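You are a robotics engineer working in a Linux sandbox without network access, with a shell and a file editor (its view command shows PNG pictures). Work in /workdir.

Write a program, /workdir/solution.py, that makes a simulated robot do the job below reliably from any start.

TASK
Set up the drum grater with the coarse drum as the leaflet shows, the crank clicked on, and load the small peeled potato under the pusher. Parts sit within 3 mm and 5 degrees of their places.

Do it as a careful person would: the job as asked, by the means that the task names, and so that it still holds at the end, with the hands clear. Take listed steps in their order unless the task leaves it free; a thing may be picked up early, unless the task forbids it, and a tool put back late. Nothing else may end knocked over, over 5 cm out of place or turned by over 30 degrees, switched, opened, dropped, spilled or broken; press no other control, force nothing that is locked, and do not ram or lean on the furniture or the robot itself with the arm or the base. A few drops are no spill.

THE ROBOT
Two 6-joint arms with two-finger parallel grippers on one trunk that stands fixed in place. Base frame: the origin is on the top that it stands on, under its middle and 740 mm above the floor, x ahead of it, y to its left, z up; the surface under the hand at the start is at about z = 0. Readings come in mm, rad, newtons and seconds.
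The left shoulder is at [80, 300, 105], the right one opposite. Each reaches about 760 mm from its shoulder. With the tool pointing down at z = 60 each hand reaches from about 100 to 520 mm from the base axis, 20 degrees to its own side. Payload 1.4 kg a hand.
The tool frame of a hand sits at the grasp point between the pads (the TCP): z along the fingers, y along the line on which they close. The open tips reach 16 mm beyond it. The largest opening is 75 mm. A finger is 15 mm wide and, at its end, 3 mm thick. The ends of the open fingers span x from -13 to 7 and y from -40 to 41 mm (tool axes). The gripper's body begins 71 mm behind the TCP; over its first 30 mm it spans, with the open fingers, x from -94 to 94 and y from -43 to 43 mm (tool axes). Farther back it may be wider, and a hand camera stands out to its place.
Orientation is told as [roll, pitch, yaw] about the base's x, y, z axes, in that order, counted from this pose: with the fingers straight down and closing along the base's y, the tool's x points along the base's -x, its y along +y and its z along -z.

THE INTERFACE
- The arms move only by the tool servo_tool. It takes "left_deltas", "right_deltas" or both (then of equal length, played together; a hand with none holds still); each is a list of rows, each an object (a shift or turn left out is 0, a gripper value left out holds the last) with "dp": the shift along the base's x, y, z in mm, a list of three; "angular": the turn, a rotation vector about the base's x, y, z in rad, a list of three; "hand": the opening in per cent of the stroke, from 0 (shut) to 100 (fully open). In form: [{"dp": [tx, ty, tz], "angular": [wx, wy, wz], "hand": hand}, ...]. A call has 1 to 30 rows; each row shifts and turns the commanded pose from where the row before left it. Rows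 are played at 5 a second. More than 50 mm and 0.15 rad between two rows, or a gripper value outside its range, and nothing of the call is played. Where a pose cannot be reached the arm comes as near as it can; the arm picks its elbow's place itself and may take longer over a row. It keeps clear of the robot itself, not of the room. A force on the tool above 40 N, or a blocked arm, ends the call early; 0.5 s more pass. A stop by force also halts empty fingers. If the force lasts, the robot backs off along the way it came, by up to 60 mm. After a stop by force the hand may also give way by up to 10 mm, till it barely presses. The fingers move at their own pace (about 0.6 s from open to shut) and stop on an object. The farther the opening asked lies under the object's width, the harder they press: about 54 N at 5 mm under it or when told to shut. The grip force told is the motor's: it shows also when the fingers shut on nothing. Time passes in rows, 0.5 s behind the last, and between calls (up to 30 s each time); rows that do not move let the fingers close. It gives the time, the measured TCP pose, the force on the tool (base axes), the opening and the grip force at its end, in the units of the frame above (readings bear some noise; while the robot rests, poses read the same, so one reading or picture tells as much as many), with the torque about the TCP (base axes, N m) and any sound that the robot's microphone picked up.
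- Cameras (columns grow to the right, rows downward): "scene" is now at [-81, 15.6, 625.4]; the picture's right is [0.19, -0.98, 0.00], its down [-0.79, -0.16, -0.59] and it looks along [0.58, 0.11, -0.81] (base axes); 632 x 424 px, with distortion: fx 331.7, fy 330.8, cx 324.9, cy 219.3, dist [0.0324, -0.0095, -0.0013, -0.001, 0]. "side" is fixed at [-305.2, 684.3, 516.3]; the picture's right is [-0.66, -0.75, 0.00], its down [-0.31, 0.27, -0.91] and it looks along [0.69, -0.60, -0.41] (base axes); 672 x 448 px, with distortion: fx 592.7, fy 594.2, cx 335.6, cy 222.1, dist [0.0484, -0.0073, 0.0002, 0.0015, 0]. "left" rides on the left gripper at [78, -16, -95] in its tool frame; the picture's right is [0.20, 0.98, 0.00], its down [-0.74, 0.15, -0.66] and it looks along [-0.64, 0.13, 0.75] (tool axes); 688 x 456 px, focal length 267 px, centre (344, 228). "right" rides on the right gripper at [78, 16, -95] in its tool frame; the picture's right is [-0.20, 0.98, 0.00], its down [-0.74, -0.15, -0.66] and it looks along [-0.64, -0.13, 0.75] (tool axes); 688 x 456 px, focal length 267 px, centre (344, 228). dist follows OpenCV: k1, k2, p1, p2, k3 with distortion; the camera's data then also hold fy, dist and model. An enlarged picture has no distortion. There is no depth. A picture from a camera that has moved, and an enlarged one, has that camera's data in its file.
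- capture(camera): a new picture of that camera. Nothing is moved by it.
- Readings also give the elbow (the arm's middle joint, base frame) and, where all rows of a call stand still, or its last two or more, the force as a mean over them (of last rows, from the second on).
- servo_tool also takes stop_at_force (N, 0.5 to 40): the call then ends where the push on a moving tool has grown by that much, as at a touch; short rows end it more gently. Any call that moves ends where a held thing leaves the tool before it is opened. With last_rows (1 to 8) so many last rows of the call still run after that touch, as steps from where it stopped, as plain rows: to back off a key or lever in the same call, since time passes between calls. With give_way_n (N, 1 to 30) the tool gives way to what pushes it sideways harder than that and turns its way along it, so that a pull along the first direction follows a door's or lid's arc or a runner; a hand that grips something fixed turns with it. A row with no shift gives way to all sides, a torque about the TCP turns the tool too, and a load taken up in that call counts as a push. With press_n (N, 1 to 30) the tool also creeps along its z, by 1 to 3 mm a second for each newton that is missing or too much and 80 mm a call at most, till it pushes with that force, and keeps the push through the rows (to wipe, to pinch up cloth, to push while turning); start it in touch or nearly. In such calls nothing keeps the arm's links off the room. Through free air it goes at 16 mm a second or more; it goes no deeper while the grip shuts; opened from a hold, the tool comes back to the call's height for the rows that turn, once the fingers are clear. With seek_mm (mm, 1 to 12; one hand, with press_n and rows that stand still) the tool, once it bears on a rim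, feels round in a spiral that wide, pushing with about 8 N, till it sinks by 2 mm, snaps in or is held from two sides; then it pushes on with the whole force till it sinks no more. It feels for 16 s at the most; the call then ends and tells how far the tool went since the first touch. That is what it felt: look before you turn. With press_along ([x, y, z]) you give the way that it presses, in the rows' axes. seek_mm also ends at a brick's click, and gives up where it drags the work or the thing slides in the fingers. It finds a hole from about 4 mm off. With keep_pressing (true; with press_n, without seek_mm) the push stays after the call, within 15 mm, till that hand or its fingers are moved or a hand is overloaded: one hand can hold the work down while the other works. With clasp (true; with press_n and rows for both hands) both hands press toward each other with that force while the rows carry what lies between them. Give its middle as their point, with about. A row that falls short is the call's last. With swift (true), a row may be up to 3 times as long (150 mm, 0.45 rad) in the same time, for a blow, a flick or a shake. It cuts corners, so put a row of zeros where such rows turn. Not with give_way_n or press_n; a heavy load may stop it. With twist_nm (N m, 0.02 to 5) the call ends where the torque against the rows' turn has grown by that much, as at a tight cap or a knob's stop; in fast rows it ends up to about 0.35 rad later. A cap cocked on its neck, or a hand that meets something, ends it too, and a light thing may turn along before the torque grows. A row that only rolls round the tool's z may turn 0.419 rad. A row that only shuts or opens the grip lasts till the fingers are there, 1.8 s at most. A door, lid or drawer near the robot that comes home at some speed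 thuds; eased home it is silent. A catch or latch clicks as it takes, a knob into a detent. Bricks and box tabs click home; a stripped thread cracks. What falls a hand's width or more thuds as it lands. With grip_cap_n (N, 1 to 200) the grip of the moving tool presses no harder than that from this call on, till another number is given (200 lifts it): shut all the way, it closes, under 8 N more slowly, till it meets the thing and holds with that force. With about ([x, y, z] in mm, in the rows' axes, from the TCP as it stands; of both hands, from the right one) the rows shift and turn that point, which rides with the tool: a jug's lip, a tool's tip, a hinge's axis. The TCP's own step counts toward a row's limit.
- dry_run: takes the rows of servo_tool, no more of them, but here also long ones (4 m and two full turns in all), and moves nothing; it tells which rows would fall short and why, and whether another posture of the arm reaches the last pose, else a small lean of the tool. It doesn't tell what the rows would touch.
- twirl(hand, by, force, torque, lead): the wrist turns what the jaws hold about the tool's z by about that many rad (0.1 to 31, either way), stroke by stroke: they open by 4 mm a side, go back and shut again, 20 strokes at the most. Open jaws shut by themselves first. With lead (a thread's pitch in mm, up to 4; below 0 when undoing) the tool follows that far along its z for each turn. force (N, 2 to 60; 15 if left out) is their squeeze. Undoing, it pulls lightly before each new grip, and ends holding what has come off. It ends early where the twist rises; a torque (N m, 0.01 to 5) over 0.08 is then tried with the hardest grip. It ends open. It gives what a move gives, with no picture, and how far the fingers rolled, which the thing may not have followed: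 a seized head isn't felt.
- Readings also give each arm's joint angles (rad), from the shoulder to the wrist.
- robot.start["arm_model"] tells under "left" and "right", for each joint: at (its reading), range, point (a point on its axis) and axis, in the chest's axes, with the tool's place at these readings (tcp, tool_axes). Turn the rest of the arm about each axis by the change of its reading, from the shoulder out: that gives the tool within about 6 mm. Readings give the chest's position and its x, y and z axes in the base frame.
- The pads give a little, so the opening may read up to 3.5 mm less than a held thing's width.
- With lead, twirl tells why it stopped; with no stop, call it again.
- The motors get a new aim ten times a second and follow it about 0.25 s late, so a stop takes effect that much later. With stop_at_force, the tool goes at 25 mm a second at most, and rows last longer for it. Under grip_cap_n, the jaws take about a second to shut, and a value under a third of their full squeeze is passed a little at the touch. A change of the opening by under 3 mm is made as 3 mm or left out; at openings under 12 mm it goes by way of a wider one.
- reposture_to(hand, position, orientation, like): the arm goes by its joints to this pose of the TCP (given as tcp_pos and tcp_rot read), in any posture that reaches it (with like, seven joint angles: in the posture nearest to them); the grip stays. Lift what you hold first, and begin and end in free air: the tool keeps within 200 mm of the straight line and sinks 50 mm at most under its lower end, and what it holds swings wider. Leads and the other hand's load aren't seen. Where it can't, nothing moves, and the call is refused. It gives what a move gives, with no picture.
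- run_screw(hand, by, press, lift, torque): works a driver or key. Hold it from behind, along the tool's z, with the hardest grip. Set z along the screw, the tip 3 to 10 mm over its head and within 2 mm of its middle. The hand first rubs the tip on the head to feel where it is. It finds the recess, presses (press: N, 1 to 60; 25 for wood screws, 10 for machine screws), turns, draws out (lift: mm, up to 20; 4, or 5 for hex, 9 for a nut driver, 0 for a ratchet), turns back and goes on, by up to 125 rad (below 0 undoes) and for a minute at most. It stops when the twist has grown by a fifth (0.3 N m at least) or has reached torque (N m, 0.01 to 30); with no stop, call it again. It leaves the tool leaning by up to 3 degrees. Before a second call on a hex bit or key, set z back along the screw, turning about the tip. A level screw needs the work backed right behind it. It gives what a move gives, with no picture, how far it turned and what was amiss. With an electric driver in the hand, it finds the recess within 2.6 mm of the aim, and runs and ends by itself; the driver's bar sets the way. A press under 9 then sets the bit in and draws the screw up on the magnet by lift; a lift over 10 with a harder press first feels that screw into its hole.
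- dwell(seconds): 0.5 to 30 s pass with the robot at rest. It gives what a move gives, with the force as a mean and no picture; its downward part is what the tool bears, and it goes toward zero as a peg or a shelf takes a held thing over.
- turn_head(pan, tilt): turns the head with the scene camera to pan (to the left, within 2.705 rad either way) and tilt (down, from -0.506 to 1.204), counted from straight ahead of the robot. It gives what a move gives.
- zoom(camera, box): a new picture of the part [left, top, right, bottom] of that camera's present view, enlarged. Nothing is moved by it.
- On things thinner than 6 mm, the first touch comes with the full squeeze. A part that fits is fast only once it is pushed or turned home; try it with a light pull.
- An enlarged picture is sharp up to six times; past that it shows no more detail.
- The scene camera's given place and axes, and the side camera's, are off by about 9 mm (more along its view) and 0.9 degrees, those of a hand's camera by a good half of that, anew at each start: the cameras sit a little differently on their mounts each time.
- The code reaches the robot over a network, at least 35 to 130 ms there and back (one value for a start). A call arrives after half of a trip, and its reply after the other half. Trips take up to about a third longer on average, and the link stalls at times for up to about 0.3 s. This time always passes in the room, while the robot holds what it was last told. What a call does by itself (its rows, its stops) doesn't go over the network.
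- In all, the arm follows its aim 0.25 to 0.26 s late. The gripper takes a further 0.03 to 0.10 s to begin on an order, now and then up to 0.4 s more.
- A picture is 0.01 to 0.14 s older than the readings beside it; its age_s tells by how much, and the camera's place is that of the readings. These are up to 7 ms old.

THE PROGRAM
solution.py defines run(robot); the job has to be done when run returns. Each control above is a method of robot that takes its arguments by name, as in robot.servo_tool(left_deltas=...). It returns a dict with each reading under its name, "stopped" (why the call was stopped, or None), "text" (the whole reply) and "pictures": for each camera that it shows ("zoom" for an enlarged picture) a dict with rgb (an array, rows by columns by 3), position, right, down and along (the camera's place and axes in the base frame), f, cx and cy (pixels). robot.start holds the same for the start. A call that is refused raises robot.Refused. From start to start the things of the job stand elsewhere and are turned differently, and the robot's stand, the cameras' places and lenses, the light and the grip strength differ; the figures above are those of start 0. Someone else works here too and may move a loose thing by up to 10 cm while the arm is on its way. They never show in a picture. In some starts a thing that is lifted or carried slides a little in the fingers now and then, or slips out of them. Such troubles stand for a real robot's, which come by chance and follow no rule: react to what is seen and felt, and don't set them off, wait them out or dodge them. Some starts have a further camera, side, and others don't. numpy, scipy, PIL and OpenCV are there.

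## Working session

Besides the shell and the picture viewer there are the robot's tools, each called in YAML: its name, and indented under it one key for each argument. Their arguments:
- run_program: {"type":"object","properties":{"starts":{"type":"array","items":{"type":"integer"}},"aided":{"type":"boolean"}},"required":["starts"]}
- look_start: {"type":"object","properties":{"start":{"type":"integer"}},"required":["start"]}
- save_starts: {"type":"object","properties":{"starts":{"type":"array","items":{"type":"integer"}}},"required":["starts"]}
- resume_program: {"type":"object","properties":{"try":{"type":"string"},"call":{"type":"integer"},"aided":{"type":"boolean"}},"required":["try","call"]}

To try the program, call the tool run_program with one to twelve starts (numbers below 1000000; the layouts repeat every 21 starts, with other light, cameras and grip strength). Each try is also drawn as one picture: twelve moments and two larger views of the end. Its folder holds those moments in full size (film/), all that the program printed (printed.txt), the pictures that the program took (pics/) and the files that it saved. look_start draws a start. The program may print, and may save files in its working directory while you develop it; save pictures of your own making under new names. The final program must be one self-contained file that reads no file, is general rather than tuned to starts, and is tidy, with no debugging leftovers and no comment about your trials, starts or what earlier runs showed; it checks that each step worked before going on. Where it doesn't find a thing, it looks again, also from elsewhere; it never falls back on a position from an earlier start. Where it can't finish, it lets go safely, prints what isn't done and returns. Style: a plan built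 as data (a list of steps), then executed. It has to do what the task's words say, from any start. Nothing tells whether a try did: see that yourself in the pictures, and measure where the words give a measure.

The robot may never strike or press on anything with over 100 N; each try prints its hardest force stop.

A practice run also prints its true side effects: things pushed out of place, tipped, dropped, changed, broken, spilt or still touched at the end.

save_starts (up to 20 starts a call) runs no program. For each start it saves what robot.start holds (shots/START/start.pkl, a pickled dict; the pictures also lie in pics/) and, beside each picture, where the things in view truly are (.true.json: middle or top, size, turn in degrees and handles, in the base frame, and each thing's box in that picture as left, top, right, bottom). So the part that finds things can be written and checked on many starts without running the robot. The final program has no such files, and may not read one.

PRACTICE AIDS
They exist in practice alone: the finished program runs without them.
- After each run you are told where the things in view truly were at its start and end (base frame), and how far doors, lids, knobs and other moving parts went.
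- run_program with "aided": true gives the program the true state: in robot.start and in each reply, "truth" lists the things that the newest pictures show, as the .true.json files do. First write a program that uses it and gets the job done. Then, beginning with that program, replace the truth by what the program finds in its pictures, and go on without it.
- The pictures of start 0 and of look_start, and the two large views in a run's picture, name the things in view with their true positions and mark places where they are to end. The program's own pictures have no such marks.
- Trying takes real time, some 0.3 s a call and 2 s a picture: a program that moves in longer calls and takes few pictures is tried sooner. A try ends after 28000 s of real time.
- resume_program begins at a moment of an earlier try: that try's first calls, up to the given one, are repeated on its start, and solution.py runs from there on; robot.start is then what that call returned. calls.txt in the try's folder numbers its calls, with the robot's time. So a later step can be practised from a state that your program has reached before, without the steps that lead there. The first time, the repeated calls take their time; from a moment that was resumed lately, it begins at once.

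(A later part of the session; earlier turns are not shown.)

```bash
cd /workdir; cat src/h_sight.py
```

```text
# ----------------------------------------------------------------------------
# Finding things and keeping track of them
# ----------------------------------------------------------------------------

HEAD_AIM = {'pan': -0.1, 'tilt': 0.95}
CELL = 100.0
CELLS = [at(x, y) for x in np.arange(50, 651, CELL) for y in np.arange(-600, 601, CELL)]
FLAT = ('board', 'leaflet', 'base')
PARTS = ('fine drum', 'housing', 'bowl', 'drum', 'pusher', 'potato', 'crank', 'pin')
LOOK_ALIKE = {'housing': turn(math.pi * Z), 'pusher': turn(math.pi / 2 * Z)}
# A thing's telling colour, the least of it that shows (square mm), and the least support for a find.
SIGNS = {'board': ('wood', 9000, 0.3), 'leaflet': ('black', 300, 0.3), 'base': ('green', 6000, 0.4),
         'drum': ('red', 300, 0.4), 'fine drum': ('yellow', 300, 0.4), 'pusher': ('green', 1200, 0.4),
         'potato': ('potato', 300, 0.4), 'crank': ('green', 250, 0.4), 'pin': ('red', 80, 0.4),
         'housing': ('cream', 3000, 0.35), 'bowl': ('steel', 3000, 0.4)}


def root_of(covariance):
    values, vectors = np.linalg.eigh(covariance)
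    return vectors * np.sqrt(np.where(values > 1e-10, values, 0))


def widened(S, more):
    return root_of(S @ S.T + more @ more.T)


def loosen(thing, more, about=None):
    """Adds to a thing's slack, with turns about a point of its parent's frame; turns that don't show are left out."""
    more = more.copy()
    if about is not None:
        more[:3] += np.cross(more[3:].T, thing.local[:3, 3] - about).T
    thing.slack = widened(thing.slack, more)
    if thing.name in ROUND:
        axis = thing.local[:3, :3] @ ROUND[thing.name]
        thing.slack[3:] -= (np.eye(3) if thing.name == 'potato' else np.outer(axis, axis)) @ thing.slack[3:]


def stitch(whole, tiles, size):
    """One picture, size times as large, from enlarged tiles of different brightness."""
    wanted = cv2.resize(whole.rgb, None, fx=size, fy=size).astype(np.float32)
    total, weight = np.zeros_like(wanted), np.full(wanted.shape[:2], 1e-6, np.float32)
    middle = size * (whole.middle + 0.5)
    for tile in tiles:
        k, rgb = size * whole.f / tile['f'], np.asarray(tile['rgb'], np.float32)
        M = np.column_stack([k * np.eye(2), middle - 0.5 - k * (np.array([tile['cx'], tile['cy']]) - 0.5)])
        fade = np.minimum(cv2.distanceTransform(np.pad(np.ones(rgb.shape[:2], np.uint8), 1), cv2.DIST_C, 3), 40)
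        fade = cv2.warpAffine(fade[1:-1, 1:-1] - 1, M, weight.shape[::-1])
        rgb = cv2.warpAffine(rgb, M, weight.shape[::-1])
        a, b = wanted[fade > 0][::37, 1], rgb[fade > 0][::37, 1]
        plain = (np.maximum(a, b) < 240) & (np.minimum(a, b) > 30)
        total += rgb * fade[..., None] * (np.median(a[plain] / b[plain]) if plain.any() else 1)
        weight += fade
    return {'rgb': total / weight[..., None], 'f': size * whole.f, 'cx': middle[0], 'cy': middle[1]}


class Sight:
    """What is known of where things are, and the looks that keep it true."""

    def __init__(self, body):
        self.body, self.robot, self.arms = body, body.robot, list(body.arms.values())
        self.things, self.head, self.whole, self.view = [], Frame('scene'), {}, None
        self.plates = [Frame(side + ' plate', pose(column(side) * [1, 1, 0]), SHAPES['plate']) for side in SIDE]
        for arm in self.arms:
            self.whole[arm.camera] = View(arm.camera, self.robot.capture(camera=arm.side)['pictures'][arm.side])
            arm.camera.slack = slack((5.5, 3, 5.5), 0.35)

    def __getitem__(self, name):
        for thing in self.things:
            if thing.name == name:
                return thing
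        raise Trouble('the %s is not to be seen' % name)

    def scenery(self):
        return [*self.things, *self.plates, *(f for arm in self.arms for f in (arm.hand, arm.links))]

    def level(self, spot):
        """The height of the table or board under a spot."""
        boards = [b for b in self.things if b.name == 'board']
        return 10.0 * any(b.shape.height_over(apply(inv(b.T), [at(*spot[:2], 5)]))[0] < 0 for b in boards)

    def panorama(self):
        """The whole table, sharp, from the head."""
        if self.head not in self.whole:
            self.body.note(self.robot.turn_head(**HEAD_AIM))
        picture = self.robot.capture(camera='scene')['pictures']['scene']
        if self.head not in self.whole:
            self.head.local, self.head.slack = camera_pose(picture), slack(9, 0.9)
        whole = self.whole[self.head] = View(self.head, picture)
        tile = whole.size // 3 + (10, 7)
        corners = [(whole.size - tile) * (i, j) // 2 for j in range(3) for i in range(3)]
        tiles = [self.robot.zoom(camera='scene', box=[*c.tolist(), *(c + tile).tolist()]) for c in corners]
        return View(self.head, stitch(whole, [t['pictures']['zoom'] for t in tiles], 3), whole.white)

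    def guesses(self, thing, view, ups, cells):
        """The poses in which a thing's lines best match the view, the best first."""
        colour, area, _ = SIGNS[thing.name]
        shape, found = thing.shape, []
        unclaimed = cv2.integral(view.colours[COLOURS.index(colour)] * self.unclaimed(view, colour))
        for cell in cells:
            spot = cell if thing.name in FLAT else cell + self.level(cell) * Z
            middle = spot + shape.half.min() * Z
            scale = view.f / np.linalg.norm(middle - view.camera.T[:3, 3])
            pixel, reach = view.project(middle), (shape.radius + 0.4 * CELL) * scale
            (x0, y0), (x1, y1) = np.clip([pixel - reach, pixel + reach], 0, view.size).astype(int)
            if unclaimed[y1, x1] - unclaimed[y0, x1] - unclaimed[y1, x0] + unclaimed[y0, x0] < area * scale ** 2:
                continue
            shrink = int(np.clip(shape.radius * scale / 16, 2, 6))
            maps = view.search_maps(shrink)
            reach = np.ceil(np.abs(view.project(middle + 0.55 * CELL * np.array([X + Y, X - Y])) - pixel).max(0) / shrink)
            reach = reach.astype(int)
            for up in ups:
                for yaw in self.headings(thing, up):
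                    thing.local = resting(shape, up, spot, yaw)
                    trace = Trace(view, thing, (), 110)
                    if len(trace) > 20:
                        index, layers, offsets, weights = template(trace, shrink)
                        score = match_template(maps, layers, (trace.pixels[index] + offsets + 0.5) / shrink - 0.5,
                                               weights, -reach, 2 * reach + 1)
                        best = np.unravel_index(score.argmax(), score.shape)
                        there = pixel + shrink * (best[::-1] - reach)
                        rise = 0 if thing.name in FLAT else self.level(view.on_level(there, middle[2])) - spot[2]
                        place = view.on_level(there, middle[2] + rise)
                        found.append((score[best], shifted(thing.local, place - middle)))
        return [T for _, T in sorted(found, key=lambda item: -item[0])]

    @staticmethod
    def headings(thing, up):
        if thing.name == 'leaflet':
            return np.arange(-12, 13, 4) * DEG
        if thing.name == 'board':
            return np.arange(0, 180, 6) * DEG
        if abs(up @ ROUND.get(thing.name, at())) > 0.9:
            return [0.0]
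        return np.arange(0, 360, {'base': 8, 'potato': 90}.get(thing.name, 12)) * DEG

    def unclaimed(self, view, colour):
        """Where in the view a colour is not that of a thing already found."""
        free = np.ones(view.size[::-1], np.float32)
        for thing in self.things:
            for solid in thing.shape.solids:
                if COLOURS[solid.colour] == colour != 'cream' or thing.name == 'leaflet' and colour != 'cream':
                    outline = cv2.convexHull(view.project(apply(thing.T, solid.corners)).astype(np.int32))
                    cv2.fillConvexPoly(free, outline, 0)
        return free

    def overlap(self, thing):
        """How deep a thing lies in the others."""
        points = apply(thing.T, np.vstack([thing.shape.skin(20), *(s.centre for s in thing.shape.solids)]))
        others = [o for o in self.scenery() + [TRUNK] if o is not thing and o.name != 'board']
        if thing.name in FLAT:
            return max([2 * thing.shape.half[1] - 30 - np.linalg.norm(o.centre - thing.centre)
                        for o in self.things if o.name == thing.name], default=0)
        return -min(o.shape.height_over(apply(inv(o.T), points)).min() for o in others)

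    def search(self, name, view):
        """Looks all over the view for a thing, and adds it to those known."""
        thing, needed = Frame(name, shape=SHAPES[name]), SIGNS[name][2]
        cells = [c for c in CELLS if name == 'leaflet' or c[0] < 600]
        best = needed, None
        for ups in RESTS[name]:
            tried = []
            for T in self.guesses(thing, view, ups, cells):
                thing.local = T
                if any(gap(T, U)[0] < 15 and gap(T, U)[1] < 0.35 for U in tried) or self.overlap(thing) > 14:
                    continue
                tried.append(T)
                play = level_slack(10, 5) if name in FLAT else slack((6, 6, 2), (6, 6, 7))
                fit = Fit({thing: play, self.head: self.head.slack * (name in FLAT)}, self.scenery())
                if fit.lock(view, thing, best[0]) and self.overlap(thing) < 8:
                    trace = Trace(view, thing, self.scenery())
                    score = fit.support[view, thing] * min(1, 0.2 + len(trace) / trace.unhidden)
                    best = max(best, (score, thing.local), key=lambda find: find[0])
                fit.set(0 * fit.u)
                if len(tried) == 8:
                    break
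            if best[0] > needed + 0.2:
                break
        if best[1] is not None:
            thing.local, thing.slack = best[1], level_slack(12, 2) if name in FLAT else slack(4, 3)
            self.things.append(thing)
        return best[1] is not None

    def keep(self, fit):
        """Stores what a fit has told of each frame."""
        covariance = np.linalg.inv(fit.information)
        for f, (_, S, part) in fit.free.items():
            f.slack = root_of(S @ covariance[part, part] @ S.T)
        for arm in self.arms:
            if arm.hand in fit.free:
                part = fit.free[arm.hand][2]
                arm.learn(fit.u[part], covariance[part, part])

    def calibrate(self, view):
        """Finds where the head's camera truly sits, from the arms' plates and the flat things."""
        flat = [t for t in self.things if t.name in FLAT]
        fit = Fit({self.head: self.head.slack, **{t: t.slack for t in flat},
                   **{p: level_slack(0.5, 0.2) for p in self.plates}}, self.scenery())
        for thing in flat + self.plates:
            fit.lock(view, thing, 0.25)
        fit.finish()
        self.keep(fit)

    def survey(self):
        """Finds again, in a new panorama, all that has been lost or moved; gives the parts not found."""
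        view = self.view = self.panorama()
        for thing in [t for t in self.things if t.parent is None or t.parent.shape in SHAPES.values()]:
            if thing.name not in FLAT[:2] and not self.confirm(thing, view):
                self.forget(thing)
        for name in FLAT + PARTS:
            if name == PARTS[0] and np.abs(self.head.slack).max() > 5:
                self.calibrate(view)
            known = sum(t.name == name for t in self.things)
            for _ in range(known, 1 + (name in FLAT[:2])):
                if not self.is_seated(name, view) and not self.search(name, view):
                    break
        return [name for name in ('base',) + PARTS if all(t.name != name for t in self.things)]

    def confirm(self, thing, view):
        """Whether a thing is about where it is taken to be, or too much hidden to tell."""
        trace = Trace(view, thing, self.scenery())
        if len(trace) < 0.4 * trace.unhidden or thing.name == 'potato' and thing.parent:
            return True
        more = level_slack(3, 2) if thing.name in FLAT else slack((3, 3, 1.5), 3)
        fit = Fit({thing: widened(thing.slack, more)}, self.scenery())
        if fit.lock(view, thing, SIGNS[thing.name][2]):
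            self.keep(fit)
        return bool(fit.pairs)

    def is_seated(self, name, view):
        """Whether a lost part is on or near its seat; if so, it is known again."""
        parents = [t for t in self.things if name in SEATS and t.name == SEATS[name].on and (t.parent or t.name == 'base')]
        if not parents or name == 'potato':
            return False
        seat = SEATS[name]
        thing = Frame(name, shifted(seat.local, -0.5 * seat.short * seat.way), SHAPES[name], parents[0])
        loosen(thing, slack(1 + (3 + 0.5 * seat.short) * np.abs(seat.way), (40, 2, 2) if name == 'crank' else 2))
        fit = Fit({thing: thing.slack}, self.scenery())
        if fit.lock(view, thing, SIGNS[name][2] + 0.05):
            self.keep(fit)
            self.things.append(thing)
        return bool(fit.pairs)

    def forget(self, thing):
        self.things.remove(thing)
        for child in self.things:
            if child.parent is thing:
                child.attach(None)

    def is_bare(self, spot, radius):
        """Whether the last panorama shows nothing but table or board round a spot."""
        pixels = self.view.project(np.vstack([circle(spot, r, Z, 90) for r in np.arange(4, radius, 2.0)]))
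        slope = np.hypot(*(sample(s, pixels) for s in self.view.slopes)).max(-1)
        return self.view.inside(pixels).all() and (slope > 6).mean() < 0.004

    def close_up(self, camera, things):
        """An enlarged picture of as much of the things as a camera sees, or None."""
        whole, margin = self.whole[camera], 9 if camera is self.head else 28
        pixels = np.vstack([Trace(whole, thing, self.scenery(), 120).pixels for thing in things])
        if len(pixels) < 16:
            return None
        low, high = pixels.min(0) - margin, pixels.max(0) + margin
        size = np.clip(((high - low) / whole.size).max(), 1 / 6, 1) * whole.size
        corner = np.clip((low + high - size) / 2, 0, whole.size - size)
        box = np.concatenate([corner, corner + size]).astype(int).tolist()
        return View(camera, self.robot.zoom(camera=camera.name, box=box)['pictures']['zoom'], whole.white)

    def look(self, things, cameras, around=()):
        """Takes pictures of things and mends all poses by them; things around them help where they show."""
        views = [view for view in (self.close_up(camera, things) for camera in cameras) if view]
        frames = dict.fromkeys(f for thing in [*things, *around, *cameras] for f in thing.lineage())
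        for f in frames:
            if f.shape in SHAPES.values():
                loosen(f, level_slack(0.7, 0.4) if f.name in FLAT else slack(0.5, 0.5))
        fit = Fit({f: f.slack for f in frames}, self.scenery())
        for thing in sorted([*things, *around], key=lambda t: -t.shape.radius):
            for view in views:
                fit.lock(view, thing, 0.33)
        fit.finish()
        self.keep(fit)
        return fit

    def calibrate_hands(self):
        """Finds where the hands' cameras truly sit, from the fingers at a few openings."""
        fits = {arm: Fit({arm.camera: arm.camera.slack}, []) for arm in self.arms}
        for opening in (STROKE, 40, 12):
            self.body.fingers(self.arms, opening)
            for arm, fit in fits.items():
                fingers = Frame('fingers', shape=Shape(*finger_solids(round(arm.opening, 1))), parent=arm.hand)
                fit.lock(self.close_up(arm.camera, [fingers]), fingers)
        for fit in fits.values():
            fit.finish()
            self.keep(fit)

    def turns_out_otherwise(self, thing, fit):
        """Whether the pictures of a look fit a thing better the other way round; if so, it is turned."""
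        views = [view for view, seen in fit.pairs if seen is thing]
        if thing.name not in LOOK_ALIKE or not views:
            return False
        start, results = thing.local, []
        for change in (np.eye(4), LOOK_ALIKE[thing.name]):
            thing.local = start @ change
            trial = Fit({thing: slack(2, 1.5)}, self.scenery())
            _, support = trial.polish([(view, thing) for view in views], trial.u, trial.information, (3, 1.6, 1))
            results.append((np.mean(list(support.values())), thing.local))
        better = results[1][0] > results[0][0] + 0.025
        thing.local = results[1][1] if better else start
        return better
```

```bash
cd /workdir; cat src/j_job.py src/dev_log.py src/dev_r1.py src/dev_truth.py
```

```text
# ----------------------------------------------------------------------------
# Skills
# ----------------------------------------------------------------------------

# Postures that keep the right arm out of the head's view; the second bares what the first hides.
PARKED = np.array([[-1.65, -0.1, 1.55, 1.3, 0, 0], [-2.35, 0.25, 1.25, 1.4, 0, 0]])
SQUEEZE = {'potato': 5}
BASE_YAW = -90 * DEG            # the drum's side to the left, the crank's to the right, the pin's to the robot
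BASE_REACH = (255, 320)         # how far ahead both hands get at all sides of the grater
SLIDING = slack((3, 1.2, 3), (2.5, 5, 2.5))


def miss(thing):
    """How far a part is from its seat: along its way, across it, and in angle."""
    seat = SEATS[thing.name]
    off = apply(seat.local, thing.shape.centre) - apply(thing.local, thing.shape.centre)
    along, R = off @ seat.way, seat.local[:3, :3].T @ thing.local[:3, :3]
    if thing.name in ROUND:
        angle = math.acos(min(1, ROUND[thing.name] @ R @ ROUND[thing.name]))
    else:
        angle = min(np.linalg.norm(rotvec(R @ T[:3, :3])) for T in variants(thing.name, np.eye(4)))
    return along, np.linalg.norm(off - along * seat.way), angle


class Job:
    def __init__(self, robot):
        self.body = Body(robot)
        self.sight, self.arms = Sight(self.body), self.body.arms
        self.grips = {}

    # Moving about

    def obstacles(self, arm, *apart):
        other = self.arms[OTHER[arm.side]]
        things = self.sight.things + self.sight.plates + [TRUNK, other.hand, other.links]
        return [t for t in things if t is not arm.held and t not in apart]

    def travel(self, arm, q):
        load = apply(arm.held.local, arm.held.shape.skin(14)) if arm.held else np.zeros((0, 3))
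        path = Space(arm.side, arm.opening, self.obstacles(arm), load).route(arm.q, q)
        if path is None:
            raise Trouble('the %s arm finds no free way' % arm.side)
        for posture in path:
            self.body.play({arm: arm.along_joints(posture)})

    def park(self, *arms, posture=0):
        for arm in arms:
            q = PARKED[posture] * (-SIDE[arm.side], 1, 1, 1, 1, 1)
            if np.abs(q - arm.q).max() > 0.1:
                self.travel(arm, q)

    def unfold(self):
        """Raises both hands clear of whatever lies under them, and swings them aside."""
        paths = {}
        for arm in self.arms.values():
            H = arm.hand.T
            across = np.cross(Z, unit((H[:3, 3] - column(arm.side)) * [1, 1, 0]))
            if H[2, 3] < 200:
                paths[arm] = arm.along_line(nudged(H, np.concatenate([(220 - H[2, 3]) * Z, -0.45 * across])), 14)
        if paths:
            self.body.play(paths)
        self.body.play({arm: arm.along_joints(PARKED[0] * (-SIDE[side], 1, 1, 1, 1, 1))
                        for side, arm in self.arms.items()})
        self.sight.calibrate_hands()

    def take_stock(self, wanted):
        """Looks over the whole table, a second time with the arms elsewhere if a wanted thing is missing."""
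        for posture in range(len(PARKED)):
            self.park(*self.arms.values(), posture=posture)
            if not set(self.sight.survey()) & set(wanted):
                break
        self.park(*self.arms.values())

    # Looking

    def see(self, things, arm):
        """Looks at things from a hand and from the head, and makes sure that they are where they were."""
        around = [t for t in self.sight.things if t not in things
                  and (t.name in ('board', 'base') or t.parent and t.parent is not arm.hand and t.name != 'potato')]
        if np.linalg.norm(arm.hand.slack[:3], 2) > 5:
            self.sight.look([*things, *around], [arm.camera])
        fit = self.sight.look(things, [arm.camera, self.sight.head], around)
        for thing in things:
            if all(seen is not thing for _, seen in fit.pairs):
                raise Trouble('the %s is not where it was' % thing.name)
        return fit

    # Handling

    def reach(self, arm, thing, grip, within=1.0):
        """Brings the fingers to their places on a thing, by eye."""
        self.body.fingers([arm], grip.opening, 20)
        self.travel(arm, arm.solve(thing.T @ grip.local @ pose(-grip.back * Z)))
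        self.grips[arm] = grip
        if self.sight.turns_out_otherwise(thing, self.see([thing], arm)):
            raise Trouble('the %s lies the other way round' % thing.name)
        for back in (grip.back - 12, 0, 0):
            T = thing.T @ grip.local @ pose(-back * Z)
            if gap(arm.hand.T, T)[0] < within:
                break
            self.body.settle(arm, T, within=within)
            self.see([thing], arm)

    def close_on(self, arm, thing, grip, force):
        self.body.fingers([arm], 0, force)
        if not grip.width - 5 < arm.opening < grip.width + 4:
            raise Trouble('the fingers did not close on the %s' % thing.name)

    def pick(self, arm, thing, grip):
        self.reach(arm, thing, grip)
        self.close_on(arm, thing, grip, SQUEEZE.get(thing.name, 200))
        thing.attach(arm.hand)
        thing.slack, arm.held = np.zeros((6, 6)), thing
        self.body.line(arm, shifted(arm.hand.T, LIFT * Z), 5)
        self.check_hold(arm)

    def check_hold(self, arm, *others):
        """Looks how the part lies in the fingers, for it may have slid."""
        loosen(arm.held, SLIDING, at())
        return self.see([arm.held, *others], arm)

    def let_go(self, arm, parent=None):
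        thing, grip = arm.held, self.grips[arm]
        arm.held = None
        self.body.relax(arm)
        self.body.fingers([arm], grip.opening, 20)
        if thing:
            thing.attach(parent)
            thing.slack = np.zeros((6, 6))
            loosen(thing, slack(2, 2.5))
        self.withdraw(arm)

    def withdraw(self, arm):
        grip = self.grips.pop(arm)
        self.body.line(arm, arm.hand.T @ pose(-grip.back * Z), 6)

    def as_held(self, arm):
        return self.grips[arm]._replace(local=inv(arm.held.local))

    def put_down(self, arm, T):
        """Sets the held part down at T."""
        thing = arm.held
        self.travel(arm, arm.solve(shifted(T, LIFT * Z) @ inv(thing.local)))
        self.check_hold(arm)
        self.body.settle(arm, shifted(T, 7 * Z) @ inv(thing.local), within=1.5)
        lead = apply(thing.local, thing.shape.centre)
        self.body.advance(arm, shifted(T, -7 * Z) @ inv(thing.local), -Z, lead, lambda left: 2, lambda left: 0.5)
        self.let_go(arm)
        loosen(thing, level_slack(5, 8))
        self.see([thing], arm)

    def free_spots(self, thing):
        """A few places, far apart, where a thing can be set down."""
        radius, spots = np.linalg.norm(np.sort(thing.shape.half)[1:]) + 8, []
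        others = [t for t in self.sight.things + self.sight.plates + [TRUNK] if t is not thing and t.name != 'board']
        grid = [at(x, y) for x in range(110, 440, 25) for y in range(-480, 481, 25)]
        grid = np.array([spot + self.sight.level(spot) * Z for spot in grid])
        room = np.min([t.shape.height_over(apply(inv(t.T), grid + 15 * Z), 200) for t in others], 0)
        for spot in grid[np.argsort(-np.minimum(room, 120) + 0.1 * np.abs(grid[:, 1]))][:(room > radius).sum()]:
            if len(spots) < 5 and all(np.linalg.norm(spot - s) > 130 for s in spots) and self.sight.is_bare(spot, radius):
                spots.append(spot)
        low = apply(thing.T, thing.shape.corners)[:, 2].min()
        if thing.name == 'housing' and thing.T[2, 2] > 0.99:
            spots.append(at(*thing.centre[:2], self.sight.level(thing.centre)))
        return spots

    def fetch(self, name):
        """Gets a part into a hand in such a way that it can go to its seat; gives the arm."""
        for _ in range(4):
            thing, parent = self.sight[name], self.sight[SEATS[name].on]
            obstacles = {side: self.obstacles(arm, thing) for side, arm in self.arms.items()}
            side, grip, start, rest = choose(thing, parent.T, obstacles, lambda: self.free_spots(thing))
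            arm = self.arms[side]
            thing.attach(None, start)
            self.pick(arm, thing, grip)
            if rest is None:
                return arm
            self.put_down(arm, rest)
            self.park(arm)
        raise Trouble('no grip on the %s leads to its place' % name)

    def insert(self, arm):
        """Brings the held part before its seat, lines it up by eye and feels it in; gives how far short it ends."""
        thing = arm.held
        seat, parent = SEATS[thing.name], self.sight[SEATS[thing.name].on]
        ends, extra, back = goals(thing.name, parent.T)
        cost = prospects(arm.side, thing.name, [self.as_held(arm)], ends, back, self.obstacles(arm), 0.3)[:, 0] + extra
        if not np.isfinite(cost.min()):
            raise Trouble('the %s lies askew in the fingers' % thing.name)
        end = inv(parent.T) @ ends[cost.argmin()]

        def hand_at(distance):
            return parent.T @ shifted(end, (seat.short - distance) * seat.way) @ inv(thing.local)

        def lead():
            return apply(thing.local, seat.lead)

        self.travel(arm, arm.solve(hand_at(seat.clear + STAND_OFF)))
        self.check_hold(arm, parent)
        for attempt in range(3):
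            for distance in (10, 5, 5, 5):
                self.body.settle(arm, hand_at(seat.touch + distance), lead(), 0.6)
                self.see([thing, parent], arm)
                T = hand_at(seat.touch + distance)
                off = np.linalg.norm(np.cross(apply(T, lead()) - apply(arm.hand.T, lead()), parent.T[:3, :3] @ seat.way))
                LOG.append('off %.1f %.1f' % (off, gap(T, arm.hand.T)[1] / DEG))  # DEV
                if distance < 10 and off < 0.8 and gap(T, arm.hand.T)[1] < 1.5 * DEG:
                    break
            over = 0 if seat.short else 5
            entry = seat.touch - seat.short + over
            left = self.body.advance(arm, hand_at(seat.short - over), parent.T[:3, :3] @ seat.way, lead(),
                                     lambda d: min(3, seat.push) if d > entry - 5 else seat.push,
                                     lambda d: 1.0 if d > entry else 0.3) - over
            LOG.append('left %.1f' % left)  # DEV
            if left < max(4, 0.5 * (seat.touch - seat.short)):
                return left
            self.body.line(arm, shifted(arm.hand.T, -10 * parent.T[:3, :3] @ seat.way), 4)
            self.check_hold(arm, parent)
        raise Trouble('the %s does not go in' % thing.name)

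    def bear_on(self, thing, sides=SIDE):
        """Brings the fingertips of a hand just before the place where a part is pushed home; gives the arm."""
        seat, poses = SEATS[thing.name], variants(thing.name, thing.T)
        way = thing.parent.T[:3, :3] @ seat.way
        travel = max(0, miss(thing)[0]) * way
        costs = {side: prospects(side, thing.name, pushes(thing.name, side), poses, travel,
                                 self.obstacles(self.arms[side], thing)) for side in sides}
        side = min(sides, key=lambda s: costs[s].min())
        if not np.isfinite(costs[side].min()):
            raise Trouble('no hand can push on the %s' % thing.name)
        start, k = np.unravel_index(costs[side].argmin(), costs[side].shape)
        thing.attach(thing.parent, poses[start])
        grip = pushes(thing.name, side)[k]
        self.reach(self.arms[side], thing, grip._replace(local=shifted(grip.local, -5 * way @ thing.T[:3, :3])))
        return self.arms[side]

    def push(self, arm, thing, force):
        """Pushes a part along its way till it goes no farther; gives how far the fingertips went after the touch."""
        way = thing.parent.T[:3, :3] @ SEATS[thing.name].way
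        lead = apply(inv(arm.hand.T), apply(thing.T, self.grips[arm].point) - 5 * way)
        length = 5 + max(0, miss(thing)[0]) + 8
        return length - 5 - self.body.advance(arm, shifted(arm.hand.T, length * way), way, lead,
                                              lambda d: force, lambda d: 0.7)

    def stop_pushing(self, arm, thing):
        way = thing.parent.T[:3, :3] @ SEATS[thing.name].way
        self.body.relax(arm)
        self.body.line(arm, shifted(arm.hand.T, -5 * way), 3)
        self.withdraw(arm)

    def inspect(self, arm, thing, travel=0.0):
        """Looks where a part has got to on its seat."""
        seat = SEATS[thing.name]
        thing.local = shifted(thing.local, travel * seat.way)
        loosen(thing, slack(0.5 + 2.5 * np.abs(seat.way), 1))
        self.see([thing, thing.parent], arm)
        LOG.append('miss %.1f %.1f %.1f' % (miss(thing)[0], miss(thing)[1], miss(thing)[2] / DEG))  # DEV
        return miss(thing)

    # The steps

    def base_way(self, base):
        """Poses through which the base can slide and turn to stand well for the work."""
        others = [t for t in self.sight.things + self.sight.plates + [TRUNK] if base not in t.lineage()]
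        here, yaw = base.T[:3, 3], yaw_of(base.T)
        rim = base.shape.solids[0].corners[:24] * (1, 1, 0)
        rim = np.concatenate([np.linspace(rim, np.roll(rim, 1, 0), 7).reshape(-1, 3)[::2] + h * Z for h in (5, 30)])

        def room(poses):
            points = apply(np.array(poses), rim).reshape(-1, 3)
            return np.min([t.shape.height_over(apply(inv(t.T), points)) for t in others], 0).reshape(len(poses), -1).min(1)

        def leg(a, b, yaw_a, yaw_b):
            count = int(max(np.linalg.norm(b - a) / 9, abs(yaw_b - yaw_a) / (9 * DEG))) + 1
            return [pose(a + t * (b - a), rot((yaw_a + t * (yaw_b - yaw_a)) * Z)) for t in np.arange(1, count + 1) / count]

        grid = here + np.array([at(x, y) for x in range(-120, 121, 8) for y in range(-104, 105, 8)])
        free = room([pose(spot, rot(BASE_YAW * Z)) for spot in grid])
        cost = (np.abs(grid[:, 0] - np.clip(grid[:, 0], *BASE_REACH)) + 3 * np.maximum(0, 22 - free)
                + 0.15 * np.linalg.norm(grid - here, axis=1) + np.where(free > 6, 0, 1e3))
        there, swing = grid[cost.argmin()], wrap(BASE_YAW - yaw)
        if abs(swing) < 12 * DEG and np.linalg.norm(there - here) < 28:
            return []
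        best, least = None, room([base.T])[0] - 1
        for pivot in grid[np.argsort(np.linalg.norm(grid - here, axis=1) + np.linalg.norm(grid - there, axis=1))][:400:3]:
            for end in (yaw + swing, yaw + swing - math.copysign(2 * math.pi, swing))[:1 + (abs(swing) > 2.4)]:
                turning = leg(pivot, pivot, yaw, end)
                way = leg(here, pivot, yaw, yaw) + turning + leg(pivot, there, end, end)
                worth = min(room(turning).min(), 16) - 0.12 * len(way)
                if (best is None or worth > best[0]) and room(way).min() > min(least, 5):
                    best = worth, way
        if best is None:
            raise Trouble('there is no room to turn the base')
        return best[1]

    def set_base(self):
        """Slides the base round by its post, most of its weight taken off."""
        base = self.sight['base']
        for _ in range(5):
            way, choices = self.base_way(base), []
            if not way:
                return
            for side, arm in self.arms.items():
                ways = [g for g in grips('base', side) if g.local[2, 2] < -0.75]
                cost = prospects(side, 'base', ways, np.array([base.T] + way), at(), self.obstacles(arm, base))
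                for grip, along in zip(ways, cost.T):
                    count = int(np.cumprod(np.isfinite(along)).sum())
                    choices.append((count - 0.5 * along[:count].max(initial=0), count, side, grip))
            _, count, side, grip = max(choices, key=lambda choice: choice[0])
            if count < 2:
                raise Trouble('no hand can take the base by its post')
            arm = self.arms[side]
            self.reach(arm, base, grip, 2)
            self.close_on(arm, base, grip, 200)
            held = inv(base.T) @ arm.hand.T
            lift = wrench_at(arm.hand.T, apply(base.T, at(35)), 7 * Z)
            try:
                self.body.drag(arm, [T @ held for T in way[:count - 1] + way[count - 2:count - 1]],
                               lift * (1, 1, 1, 0, 0, 0), [0, 1, 5], np.array([12, 12, 1200]))
            finally:
                T = arm.hand.T @ inv(held)
                base.local = pose(T[:3, 3] * (1, 1, 0), rot(yaw_of(T) * Z))
                loosen(base, level_slack(4, 4))
            self.let_go(arm)
            self.see([base], arm)
            self.park(arm)
        raise Trouble('the base does not come round')

    def fit(self, name):
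        """Puts a part on its seat."""
        arm = self.fetch(name)
        thing, seat = arm.held, SEATS[name]
        self.insert(arm)
        self.let_go(arm, self.sight[seat.on])
        if name == 'potato':
            thing.local = pose(seat.local[:3, 3], thing.local[:3, :3])
        else:
            self.inspect(arm, thing)
        self.park(arm)

    def push_home(self, name, force):
        thing = self.sight[name]
        arm = self.bear_on(thing)
        travel = self.push(arm, thing, force)
        self.stop_pushing(arm, thing)
        self.inspect(arm, thing, min(travel, miss(thing)[0]))
        self.park(arm)
import time, traceback, pickle
class Talk:
    def __init__(s,robot): s.r=robot; s.start=robot.start; s.Refused=robot.Refused; s.n=0; s.truth={t['name']:t for t in robot.start.get('truth',[])}; s.t=0
    def __getattr__(s,name):
        def f(**k):
            r=getattr(s.r,name)(**k); s.n+=1; s.t=r.get('time_s',s.t)
            odd=[l for l in r['text'].split('\n') if l and not l.startswith(('time_s','left_','right_','chest','head pan','truth')) and 'joints allow' not in l]
            if odd and name not in('capture','zoom'): LOG.append('<<%d %s>>'%(s.n,' | '.join(odd)[:300]))
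            for t in r.get('truth',[]): s.truth[t['name']]=t
            return r
        return f
FILE=open('log.txt','w'); T0=time.time(); TALK=[None]; DEPTH=[0]; COUNT=[0]
def flush():
    if LOG: FILE.write('  '*DEPTH[0]+'. '+' '.join(map(str,LOG))+'\n'); LOG.clear(); FILE.flush()
def say(*a):
    flush(); FILE.write('  '*DEPTH[0]+'[%d %.0fs %.0fr] '%(TALK[0].n,TALK[0].t,time.time()-T0)+' '.join(map(str,a))+'\n'); FILE.flush()
def brief(x):
    if isinstance(x,Arm): return x.side
    if isinstance(x,Frame): return x.name
    if isinstance(x,Grip): return 'grip(%s w%d back%d)'%(np.round(x.point),x.width,x.back)
    if isinstance(x,(str,int,float)): return str(x)
    return ''
def traced(cls,name):
    f=getattr(cls,name)
    def g(self,*a,**k):
        say(name,*map(brief,a)); DEPTH[0]+=1
        try: return f(self,*a,**k)
        except Trouble as e: say('TROUBLE',e); raise
        finally: flush(); DEPTH[0]-=1
    setattr(cls,name,g)
for n in 'take_stock pick put_down insert bear_on push set_base fit push_home let_go swing click recover brace'.split():
    if hasattr(Job,n): traced(Job,n)
def draw(view,things,scenery,tag):
    im=np.clip(view.rgb,0,255).astype(np.uint8)[...,::-1].copy()
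    for t,ok in things:
        for p in Trace(view,t,scenery,260).pixels: cv2.circle(im,tuple(np.rint(p*16).astype(int).tolist()),10,(255,0,255) if ok else (0,255,255),-1,cv2.LINE_AA,4)
    cv2.imwrite('v%03d_%s.jpg'%(COUNT[0],tag),im,[cv2.IMWRITE_JPEG_QUALITY,88])
_look=Sight.look
def look(self,things,cameras,around=()):
    COUNT[0]+=1; before={f:f.T for f in [*things,*cameras]}
    views=[]; cu=self.close_up
    def close_up(c,t):
        v=cu(c,t)
        if v: views.append(v)
        return v
    self.close_up=close_up
    try: fit=_look(self,things,cameras,around)
    finally: del self.close_up
    out=[]
    for v in views:
        draw(v,[(t,(v,t) in fit.pairs) for t in [*things,*around]],self.scenery(),v.camera.name)
        out.append(v.camera.name[0]+':'+','.join('%s%d'%(t.name[:3],100*s) for (w,t),s in fit.support.items() if w is v))
    c=cameras[0]
    moved=['%s %.1f/%.1f'%(t.name[:3],np.linalg.norm(apply(inv(before[c])@before[t],t.shape.centre)-apply(inv(c.T)@t.T,t.shape.centre)),gap(inv(before[c])@before[t],inv(c.T)@t.T)[1]/DEG) for t in things[:2]]
    say('look',COUNT[0],*out,'|',*moved)
    pickle.dump(dict(call=TALK[0].n,things=[(t.name,t.T,t.parent and t.parent.name) for t in self.things],arms={a.side:(a.q,a.opening,a.camera.T,a.offset) for a in self.arms},head=self.head.T),open('state%03d.pkl'%COUNT[0],'wb'))
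    return fit
Sight.look=look
_survey=Sight.survey
def survey(self):
    r=_survey(self); COUNT[0]+=1; draw(self.view,[(t,1) for t in self.things],self.scenery(),'survey'); say('survey',COUNT[0],'missing',r,[(t.name[:3],np.round(t.centre).astype(int).tolist()) for t in self.things if t.name not in FLAT[:2]])
    return r
Sight.survey=survey
def run(robot):
    TALK[0]=robot=Talk(robot)
    try:
        job=Job(robot); job.unfold()
        say('mounts',[np.round(step_to(camera_mount(a.side),a.camera.local)*[1,1,1,57,57,57],1) for a in job.arms.values()])
        job.take_stock(['base',*SEATS])
        job.set_base()
        job.fit('bowl'); job.fit('housing'); job.fit('pin'); job.push_home('pin',7); job.fit('drum'); job.push_home('drum',7)
    except Exception:
        say(traceback.format_exc()); print(traceback.format_exc()[-600:])
    say('end')
TRUE={'drum grater base':'base','grater housing':'housing','locking pin':'pin','coarse grating drum':'drum','fine grating drum':'fine drum','potato pusher':'pusher','grater crank':'crank','small steel bowl':'bowl','drum board':'board','housing board':'board','small peeled potato':'potato'}
def truth_things(T):
    out={}
    for name,t in T.items():
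        if 'leaflet' in name:
            out[name]=Frame('leaflet',pose([t['centre'][0],t['centre'][1],0],rot(Z*(t['yaw']+90)*DEG)),Shape(Solid('cream',[oblong(at(0,0,0),193,420),oblong(at(60,0,265),73,420)],False)))
        if 'napkin' in name: out[name]=Frame('napkin',pose([t['centre'][0],t['centre'][1],0]),Shape(block('wood',(-110,110),(-120,90),(0,57),lines=False)))
        if name not in TRUE: continue
        k=TRUE[name]; Rz=rot(Z*t['yaw']*DEG); shape=SHAPES[k]; R=Rz
        if 'drum' in k: R=rot(Z*(t['yaw']-180)*DEG)
        elif k=='pin': R=rot(Z*(t['yaw']+90)*DEG)@rot(-Y*(90-t['tilt'])*DEG)
        elif k=='crank': R=Rz@np.column_stack([-Y,Z,-X])
        elif k=='housing' and t['tilt']>20: shape=Shape(block('cream',(-85,85),(-85,85),(0,82),lines=False))
        P=pose(np.array(t['centre'],float)-R@shape.centre,R)
        if k in('base','board'): P[2,3]=0
        out[name]=Frame(k,P,shape)
    for a in SIDE: out[a+' plate']=Frame(a+' plate',pose(column(a)*[1,1,0]),SHAPES['plate'])
    return out
```

run_program:
  starts: [0,1]

```text
start 0: the program ran to its end; ended at 299 s after 249 calls; force stops 0; side effects: dg right is still touched; picture: runs/015_start0/film.png
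truly, at the start (base frame, mm): drum grater base middle [289.0, 38.0, 52.0], turned 10.0 degrees; small steel bowl middle [406.0, 346.0, 35.0], turned -90.0 degrees; grater housing middle [433.0, -146.0, 88.0], turned -128.0 degrees; locking pin middle [282.0, -155.0, 31.0], turned -79.0 degrees; coarse grating drum middle [303.0, 216.0, 41.0], turned 91.0 degrees; small peeled potato middle [190.0, 336.0, 20.0], turned 83.0 degrees; potato pusher middle [398.0, -300.0, 47.0], turned -83.0 degrees; grater crank middle [315.0, -275.0, 21.0], turned 7.0 degrees; fine grating drum middle [408.0, 216.0, 41.0], turned 91.0 degrees; drum board middle [358.0, 274.0, 12.0], turned -90.0 degrees; housing board middle [361.0, -211.0, 13.0], turned -83.0 degrees; drum grater leaflet middle [602.0, 294.0, 133.0], turned -93.0 degrees; sev press leaflet middle [607.0, -173.0, 133.0], turned -90.0 degrees; orange napkin middle [324.0, 519.0, 17.0], its own corners [[425.0, 587.0, 1.0], [378.0, 512.0, 1.0], [258.0, 430.0, 1.0], [213.0, 533.0, 1.0]], 28% lying open
truly, at the end (base frame, mm): drum grater base middle [274.0, 35.0, 52.0], turned -92.0 degrees; small steel bowl middle [275.0, 70.0, 38.0], turned -101.0 degrees; grater housing middle [272.0, -8.0, 158.0], turned -92.0 degrees; locking pin middle [279.0, -157.0, 28.0], turned -81.0 degrees; coarse grating drum middle [303.0, 216.0, 41.0], turned 90.0 degrees; small peeled potato middle [190.0, 336.0, 20.0], turned 83.0 degrees; potato pusher middle [399.0, -300.0, 47.0], turned -83.0 degrees; grater crank middle [316.0, -275.0, 21.0], turned 7.0 degrees; housing board middle [363.0, -212.0, 13.0], turned -83.0 degrees; sev press leaflet middle [607.0, -173.0, 133.0], turned -90.0 degrees; orange napkin middle [324.0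, 519.0, 17.0], its own corners [[425.0, 587.0, 1.0], [378.0, 512.0, 1.0], [258.0, 430.0, 1.0], [213.0, 533.0, 1.0]], 28% lying open; fine grating drum middle [408.0, 216.0, 41.0], turned 90.0 degrees; drum board middle [358.0, 274.0, 12.0], turned -90.0 degrees
y", line 1989, in fit
    arm = self.fetch(name)
  File "solution.py", line 1833, in fetch
    self.pick(arm, thing, grip)
    ~~~~~~~~~^^^^^^^^^^^^^^^^^^
  File "solution.py", line 2034, in g
    try: return f(self,*a,**k)
                ~^^^^^^^^^^^^^
  File "solution.py", line 1769, in pick
    self.close_on(arm, thing, grip, SQUEEZE.get(thing.name, 200))
    ~~~~~~~~~~~~~^^^^^^^^^^^^^^^^^^^^^^^^^^^^^^^^^^^^^^^^^^^^^^^^
  File "solution.py", line 1765, in close_on
    raise Trouble('the fingers did not close on the %s' % thing.name)
<run_path>.Trouble: the fingers did not close on the pin

start 1: the program ran to its end; ended at 279 s after 214 calls; force stops 0; side effects: none; picture: runs/015_start1/film.png
truly, at the start (base frame, mm): drum grater base middle [211.0, -136.0, 52.0], turned -21.0 degrees; small steel bowl middle [356.0, 196.0, 35.0], turned -90.0 degrees; grater housing middle [375.0, -325.0, 88.0], turned -78.0 degrees; locking pin middle [231.0, -310.0, 31.0], turned -88.0 degrees; coarse grating drum middle [253.0, 66.0, 41.0], turned 90.0 degrees; small peeled potato middle [173.0, 69.0, 23.0], turned -172.0 degrees; potato pusher middle [354.0, -474.0, 47.0], turned -118.0 degrees; grater crank middle [244.0, -433.0, 21.0], turned -2.0 degrees; orange napkin middle [274.0, 369.0, 17.0], its own corners [[375.0, 437.0, 1.0], [328.0, 362.0, 1.0], [208.0, 280.0, 1.0], [163.0, 383.0, 1.0]], 28% lying open; drum grater leaflet middle [549.0, 140.0, 133.0], turned -89.0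 degrees; drum board middle [308.0, 124.0, 12.0], turned -90.0 degrees; fine grating drum middle [358.0, 66.0, 41.0], turned 90.0 degrees; housing board middle [300.0, -376.0, 13.0], turned -92.0 degrees
truly, at the end (base frame, mm): drum grater base middle [242.0, -125.0, 52.0], turned -92.0 degrees; small steel bowl middle [244.0, -90.0, 38.0], turned -106.0 degrees; grater housing middle [242.0, -170.0, 158.0], turned -92.0 degrees; locking pin middle [231.0, -310.0, 31.0], turned -88.0 degrees; coarse grating drum middle [253.0, 66.0, 41.0], turned 90.0 degrees; small peeled potato middle [173.0, 69.0, 23.0], turned -172.0 degrees; potato pusher middle [354.0, -474.0, 47.0], turned -118.0 degrees; grater crank middle [244.0, -433.0, 21.0], turned -2.0 degrees; housing board middle [300.0, -376.0, 13.0], turned -92.0 degrees; sev press leaflet middle [557.0, -323.0, 133.0], turned -90.0 degrees; orange napkin middle [274.0, 369.0, 17.0], its own corners [[375.0, 437.0, 1.0], [328.0, 362.0, 1.0], [208.0, 280.0, 1.0], [163.0, 383.0, 1.0]], 28% lying open; fine grating drum middle [358.0, 66.0, 41.0], turned 90.0 degrees
travel(arm, arm.solve(thing.T @ grip.local @ pose(-grip.back * Z)))
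    ~~~~~~~~~~~^^^^^^^^^^^^^^^^^^^^^^^^^^^^^^^^^^^^^^^^^^^^^^^^^^^^^^^^^^^^^
  File "solution.py", line 1702, in travel
    self.body.play({arm: arm.along_joints(posture)})
    ~~~~~~~~~~~~~~^^^^^^^^^^^^^^^^^^^^^^^^^^^^^^^^^^
  File "solution.py", line 1120, in play
    raise Trouble('a move ended early: %s' % (reply['stopped'] or cut.group(0)))
<run_path>.Trouble: a move ended early: right hand out of reach, approached as far as the arm can: row 10 (row 10: the arm would meet the robot's body; short by 10.0 mm and 0.035 rad)
```

```bash
cd /workdir; cut -c1-330 runs/015_start0/log.txt | head -120
```

```text
[13 12s 15r] mounts [array([ 0.3, -0.8,  1.4,  0.1,  0.5,  0.4]), array([-1.5, -3.8,  3.8, -0.3,  0.1,  0.3])]
[13 12s 15r] take_stock 
  [24 14s 46r] survey 1 missing [] [('bas', [289, 38, 52]), ('fin', [407, 217, 41]), ('hou', [433, -146, 89]), ('bow', [411, 350, 30]), ('dru', [302, 217, 41]), ('pus', [399, -301, 45]), ('pot', [190, 336, 21]), ('cra', [314, -275, 22]), ('pin', [281, -155, 34])]
[24 14s 46r] set_base
  [29 50s 72r] look 2 l:boa82,boa86,bas59 | bas 3.6/1.7 boa 10.4/1.9
  [31 50s 75r] look 3 l:boa84,bas54 s:boa77,boa62,bas67 | bas 1.2/0.6
  [35 53s 79r] look 4 l:boa82,bas55 s:boa76,boa61,bas68 | bas 1.9/0.5
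  [42 60s 86r] look 5 l:boa79,bas66 s:boa77,boa59,bas68 | bas 3.1/0.3
  [45 61s 89r] look 6 l:boa86,boa79,bas64 s:boa76,boa59,bas68 | bas 0.3/0.1
  . [-6. -3. -1.][-1. -0. 21.] [-11.  -8.  -2.][-2. -1. 34.] [-9. -1. -2.][  -3.   -1. -119.] [-2.  4. -1.][  -3.   -1. -226.] [ 1.  3. -1.][  -3.   -1. -341.] [ 3.  3. -0.][  -2.   -0. -441.] [4. 3. 0.][  -2.    0. -463.] [4. 2. 0.][  -1.    0. -479.] [2. 0. 0.][  -1.    0. -487.] [ 1. -0. -0.][  -1.    0. -510.] [ 1. -0. -0.][
  [63 88s 132r] let_go left
  [68 94s 139r] look 7 l:boa81,bas80 s:boa51,bas59 | bas 1.2/1.0
[70 104s 146r] fit bowl
  . [0.9 0.9 1. ]
  [70 104s 146r] pick left bowl grip([48.  0. 36.] w2 back57)
    [74 113s 153r] look 8 l:bow78 s:bow73 | bow 9.6/2.2
    [77 114s 156r] look 9 l:bow77 s:bow75 | bow 0.4/0.1
    [80 117s 160r] look 10 l:bow75 s:bow76 | bow 1.1/0.2
    [84 119s 163r] look 11 l:bow77 s:bow77 | bow 1.4/0.2
    [88 124s 171r] look 12 l:bow80 s:bow69 | bow 1.4/2.5
  [88 124s 171r] insert left
    [93 132s 183r] look 13 l:boa41,bas50,bow67 s:boa65,bas51,bow65 | bow 1.4/1.0 bas 2.1/0.3
    [102 139s 193r] look 14 l:boa43,bas48,bow65 s:boa63,bas49,bow61 | bow 0.0/0.0 bas 0.6/0.4
    . off 1.3 0.6
    [105 140s 196r] look 15 l:boa42,bas49,bow65 s:bas50,bow55 | bow 0.2/0.0 bas 0.4/0.1
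    . off 0.9 0.3
    [109 142s 200r] look 16 l:boa44,bas48,bow65 s:bas49,bow57 | bow 0.1/0.1 bas 1.2/0.1
    . off 0.9 0.2
    [115 146s 206r] look 17 l:boa40,bas49,bow64 s:bas50,bow58 | bow 1.2/0.4 bas 1.2/0.2
    . off 1.9 0.4 13.6/0/-0 9.6/0/-1 6.5/0/4 5.4/1/6 5.2/2/8 5.1/3/8 4.9/3/8 left -0.3
  [122 154s 217r] let_go left base
  [127 159s 223r] look 18 l:boa35,bas53,bow66 s:bas47,bow59 | bow 1.0/0.3 bas 1.4/0.2
  . miss 1.0 1.8 0.4
[129 167s 228r] fit housing
  . [0.9 1.  1. ]
  [129 167s 232r] pick right housing grip([  0.   0. 140.] w54 back71)
    [133 181s 242r] look 19 r:boa75,hou72,bow95 | hou 13.2/4.8 boa 10.4/2.5
    [135 181s 244r] look 20 r:boa78,hou74 s:boa38,hou5 | hou 0.4/0.2
    [138 184s 247r] look 21 r:boa73,hou66 s:boa40,hou9 | hou 3.4/1.1
    [145 190s 253r] look 22 r:boa70,hou56 s:boa31,hou9 | hou 4.5/2.3
    [154 197s 260r] look 23 r:boa72,hou62 s:boa31,hou7 | hou 0.5/0.8
    [158 201s 267r] look 24 r:boa67,hou70 s:boa28,hou81 | hou 5.7/1.6
  [158 201s 267r] insert right
    [162 206s 276r] look 25 r:hou81 s:boa60,boa65,bas54,hou85,bow68 | hou 0.5/0.7 bas 7.9/0.8
    [171 212s 286r] look 26 r:hou82 s:boa61,boa66,bas59,hou86,bow68 | hou 0.1/0.2 bas 2.0/0.2
    . off 0.4 0.3
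    [180 218s 296r] look 27 r:hou82 s:boa63,boa65,bas56,hou85,bow68 | hou 0.1/0.1 bas 1.0/0.2
    . off 0.8 0.3
    [189 224s 304r] look 28 r:hou83 s:boa62,boa65,bas55,hou85,bow70 | hou 0.1/0.0 bas 0.7/0.1
    . off 2.2 0.4
    [198 231s 314r] look 29 r:hou83 s:boa65,boa65,bas56,hou85,bow69 | hou 0.0/0.1 bas 2.2/0.2
    . off 1.4 0.4 32.5/0/0 27.2/0/-0 25.4/1/0 19.6/0/-0 17.1/0/-1 14.3/0/-1 10.1/0/-0 6.4/0/2 4.7/0/2 4.4/1/6 4.3/2/5 4.0/3/6 3.6/4/7 3.3/5/9 3.0/7/11 2.5/10/13 2.0/13/14 left -6.1
  [215 249s 341r] let_go right base
  [220 254s 348r] look 30 r:hou82 s:boa62,boa65,bas52,hou-10,bow68 | hou 7.1/7.1 bas 3.6/0.4
  . miss -1.5 7.3 6.4
[222 264s 354r] fit pin
  . [ 2.   2.1 15.6]
  [222 264s 360r] pick right pin grip([9. 0. 0.] w18 back48)
    [227 282s 372r] look 31 r:boa83,pin69 s:boa73,pin45 | pin 4.7/1.4
    [230 284s 375r] look 32 r:boa84,pin68 s:boa74,pin44 | pin 1.2/0.2
    [239 291s 384r] look 33 r:boa85,pin62 s:boa73,pin36 | pin 1.6/1.5
    [248 297s 392r] look 34 r:boa85,pin63 s:boa73,pin44 | pin 0.8/0.6
    [249 299s 394r] TROUBLE the fingers did not close on the pin
  [249 299s 394r] TROUBLE the fingers did not close on the pin
[249 299s 394r] Traceback (most recent call last):
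  File "solution.py", line 2080, in run
    job.fit('bowl'); job.fit('housing'); job.fit('pin'); job.push_home('pin',7); job.fit('drum'); job.push_home('drum',7)
                                         ~~~~~~~^^^^^^^
  File "solution.py", line 2034, in g
    try: return f(self,*a,**k)
                ~^^^^^^^^^^^^^
  File "solution.py", line 1989, in fit
    arm = self.fetch(name)
  File "solution.py", line 1833, in fetch
    self.pick(arm, thing, grip)
    ~~~~~~~~~^^^^^^^^^^^^^^^^^^
  File "solution.py", line 2034, in g
    try: return f(self,*a,**k)
                ~^^^^^^^^^^^^^
  File "solution.py", line 1769, in pick
    self.close_on(arm, thing, grip, SQUEEZE.get(thing.name, 200))
    ~~~~~~~~~~~~~^^^^^^^^^^^^^^^^^^^^^^^^^^^^^^^^^^^^^^^^^^^^^^^^
  File "solution.py", line 1765, in close_on
    raise Trouble('the fingers did not close on the %s' % thing.name)
<run_path>.Trouble: the fingers did not close on the pin

[249 299s 394r] end
```

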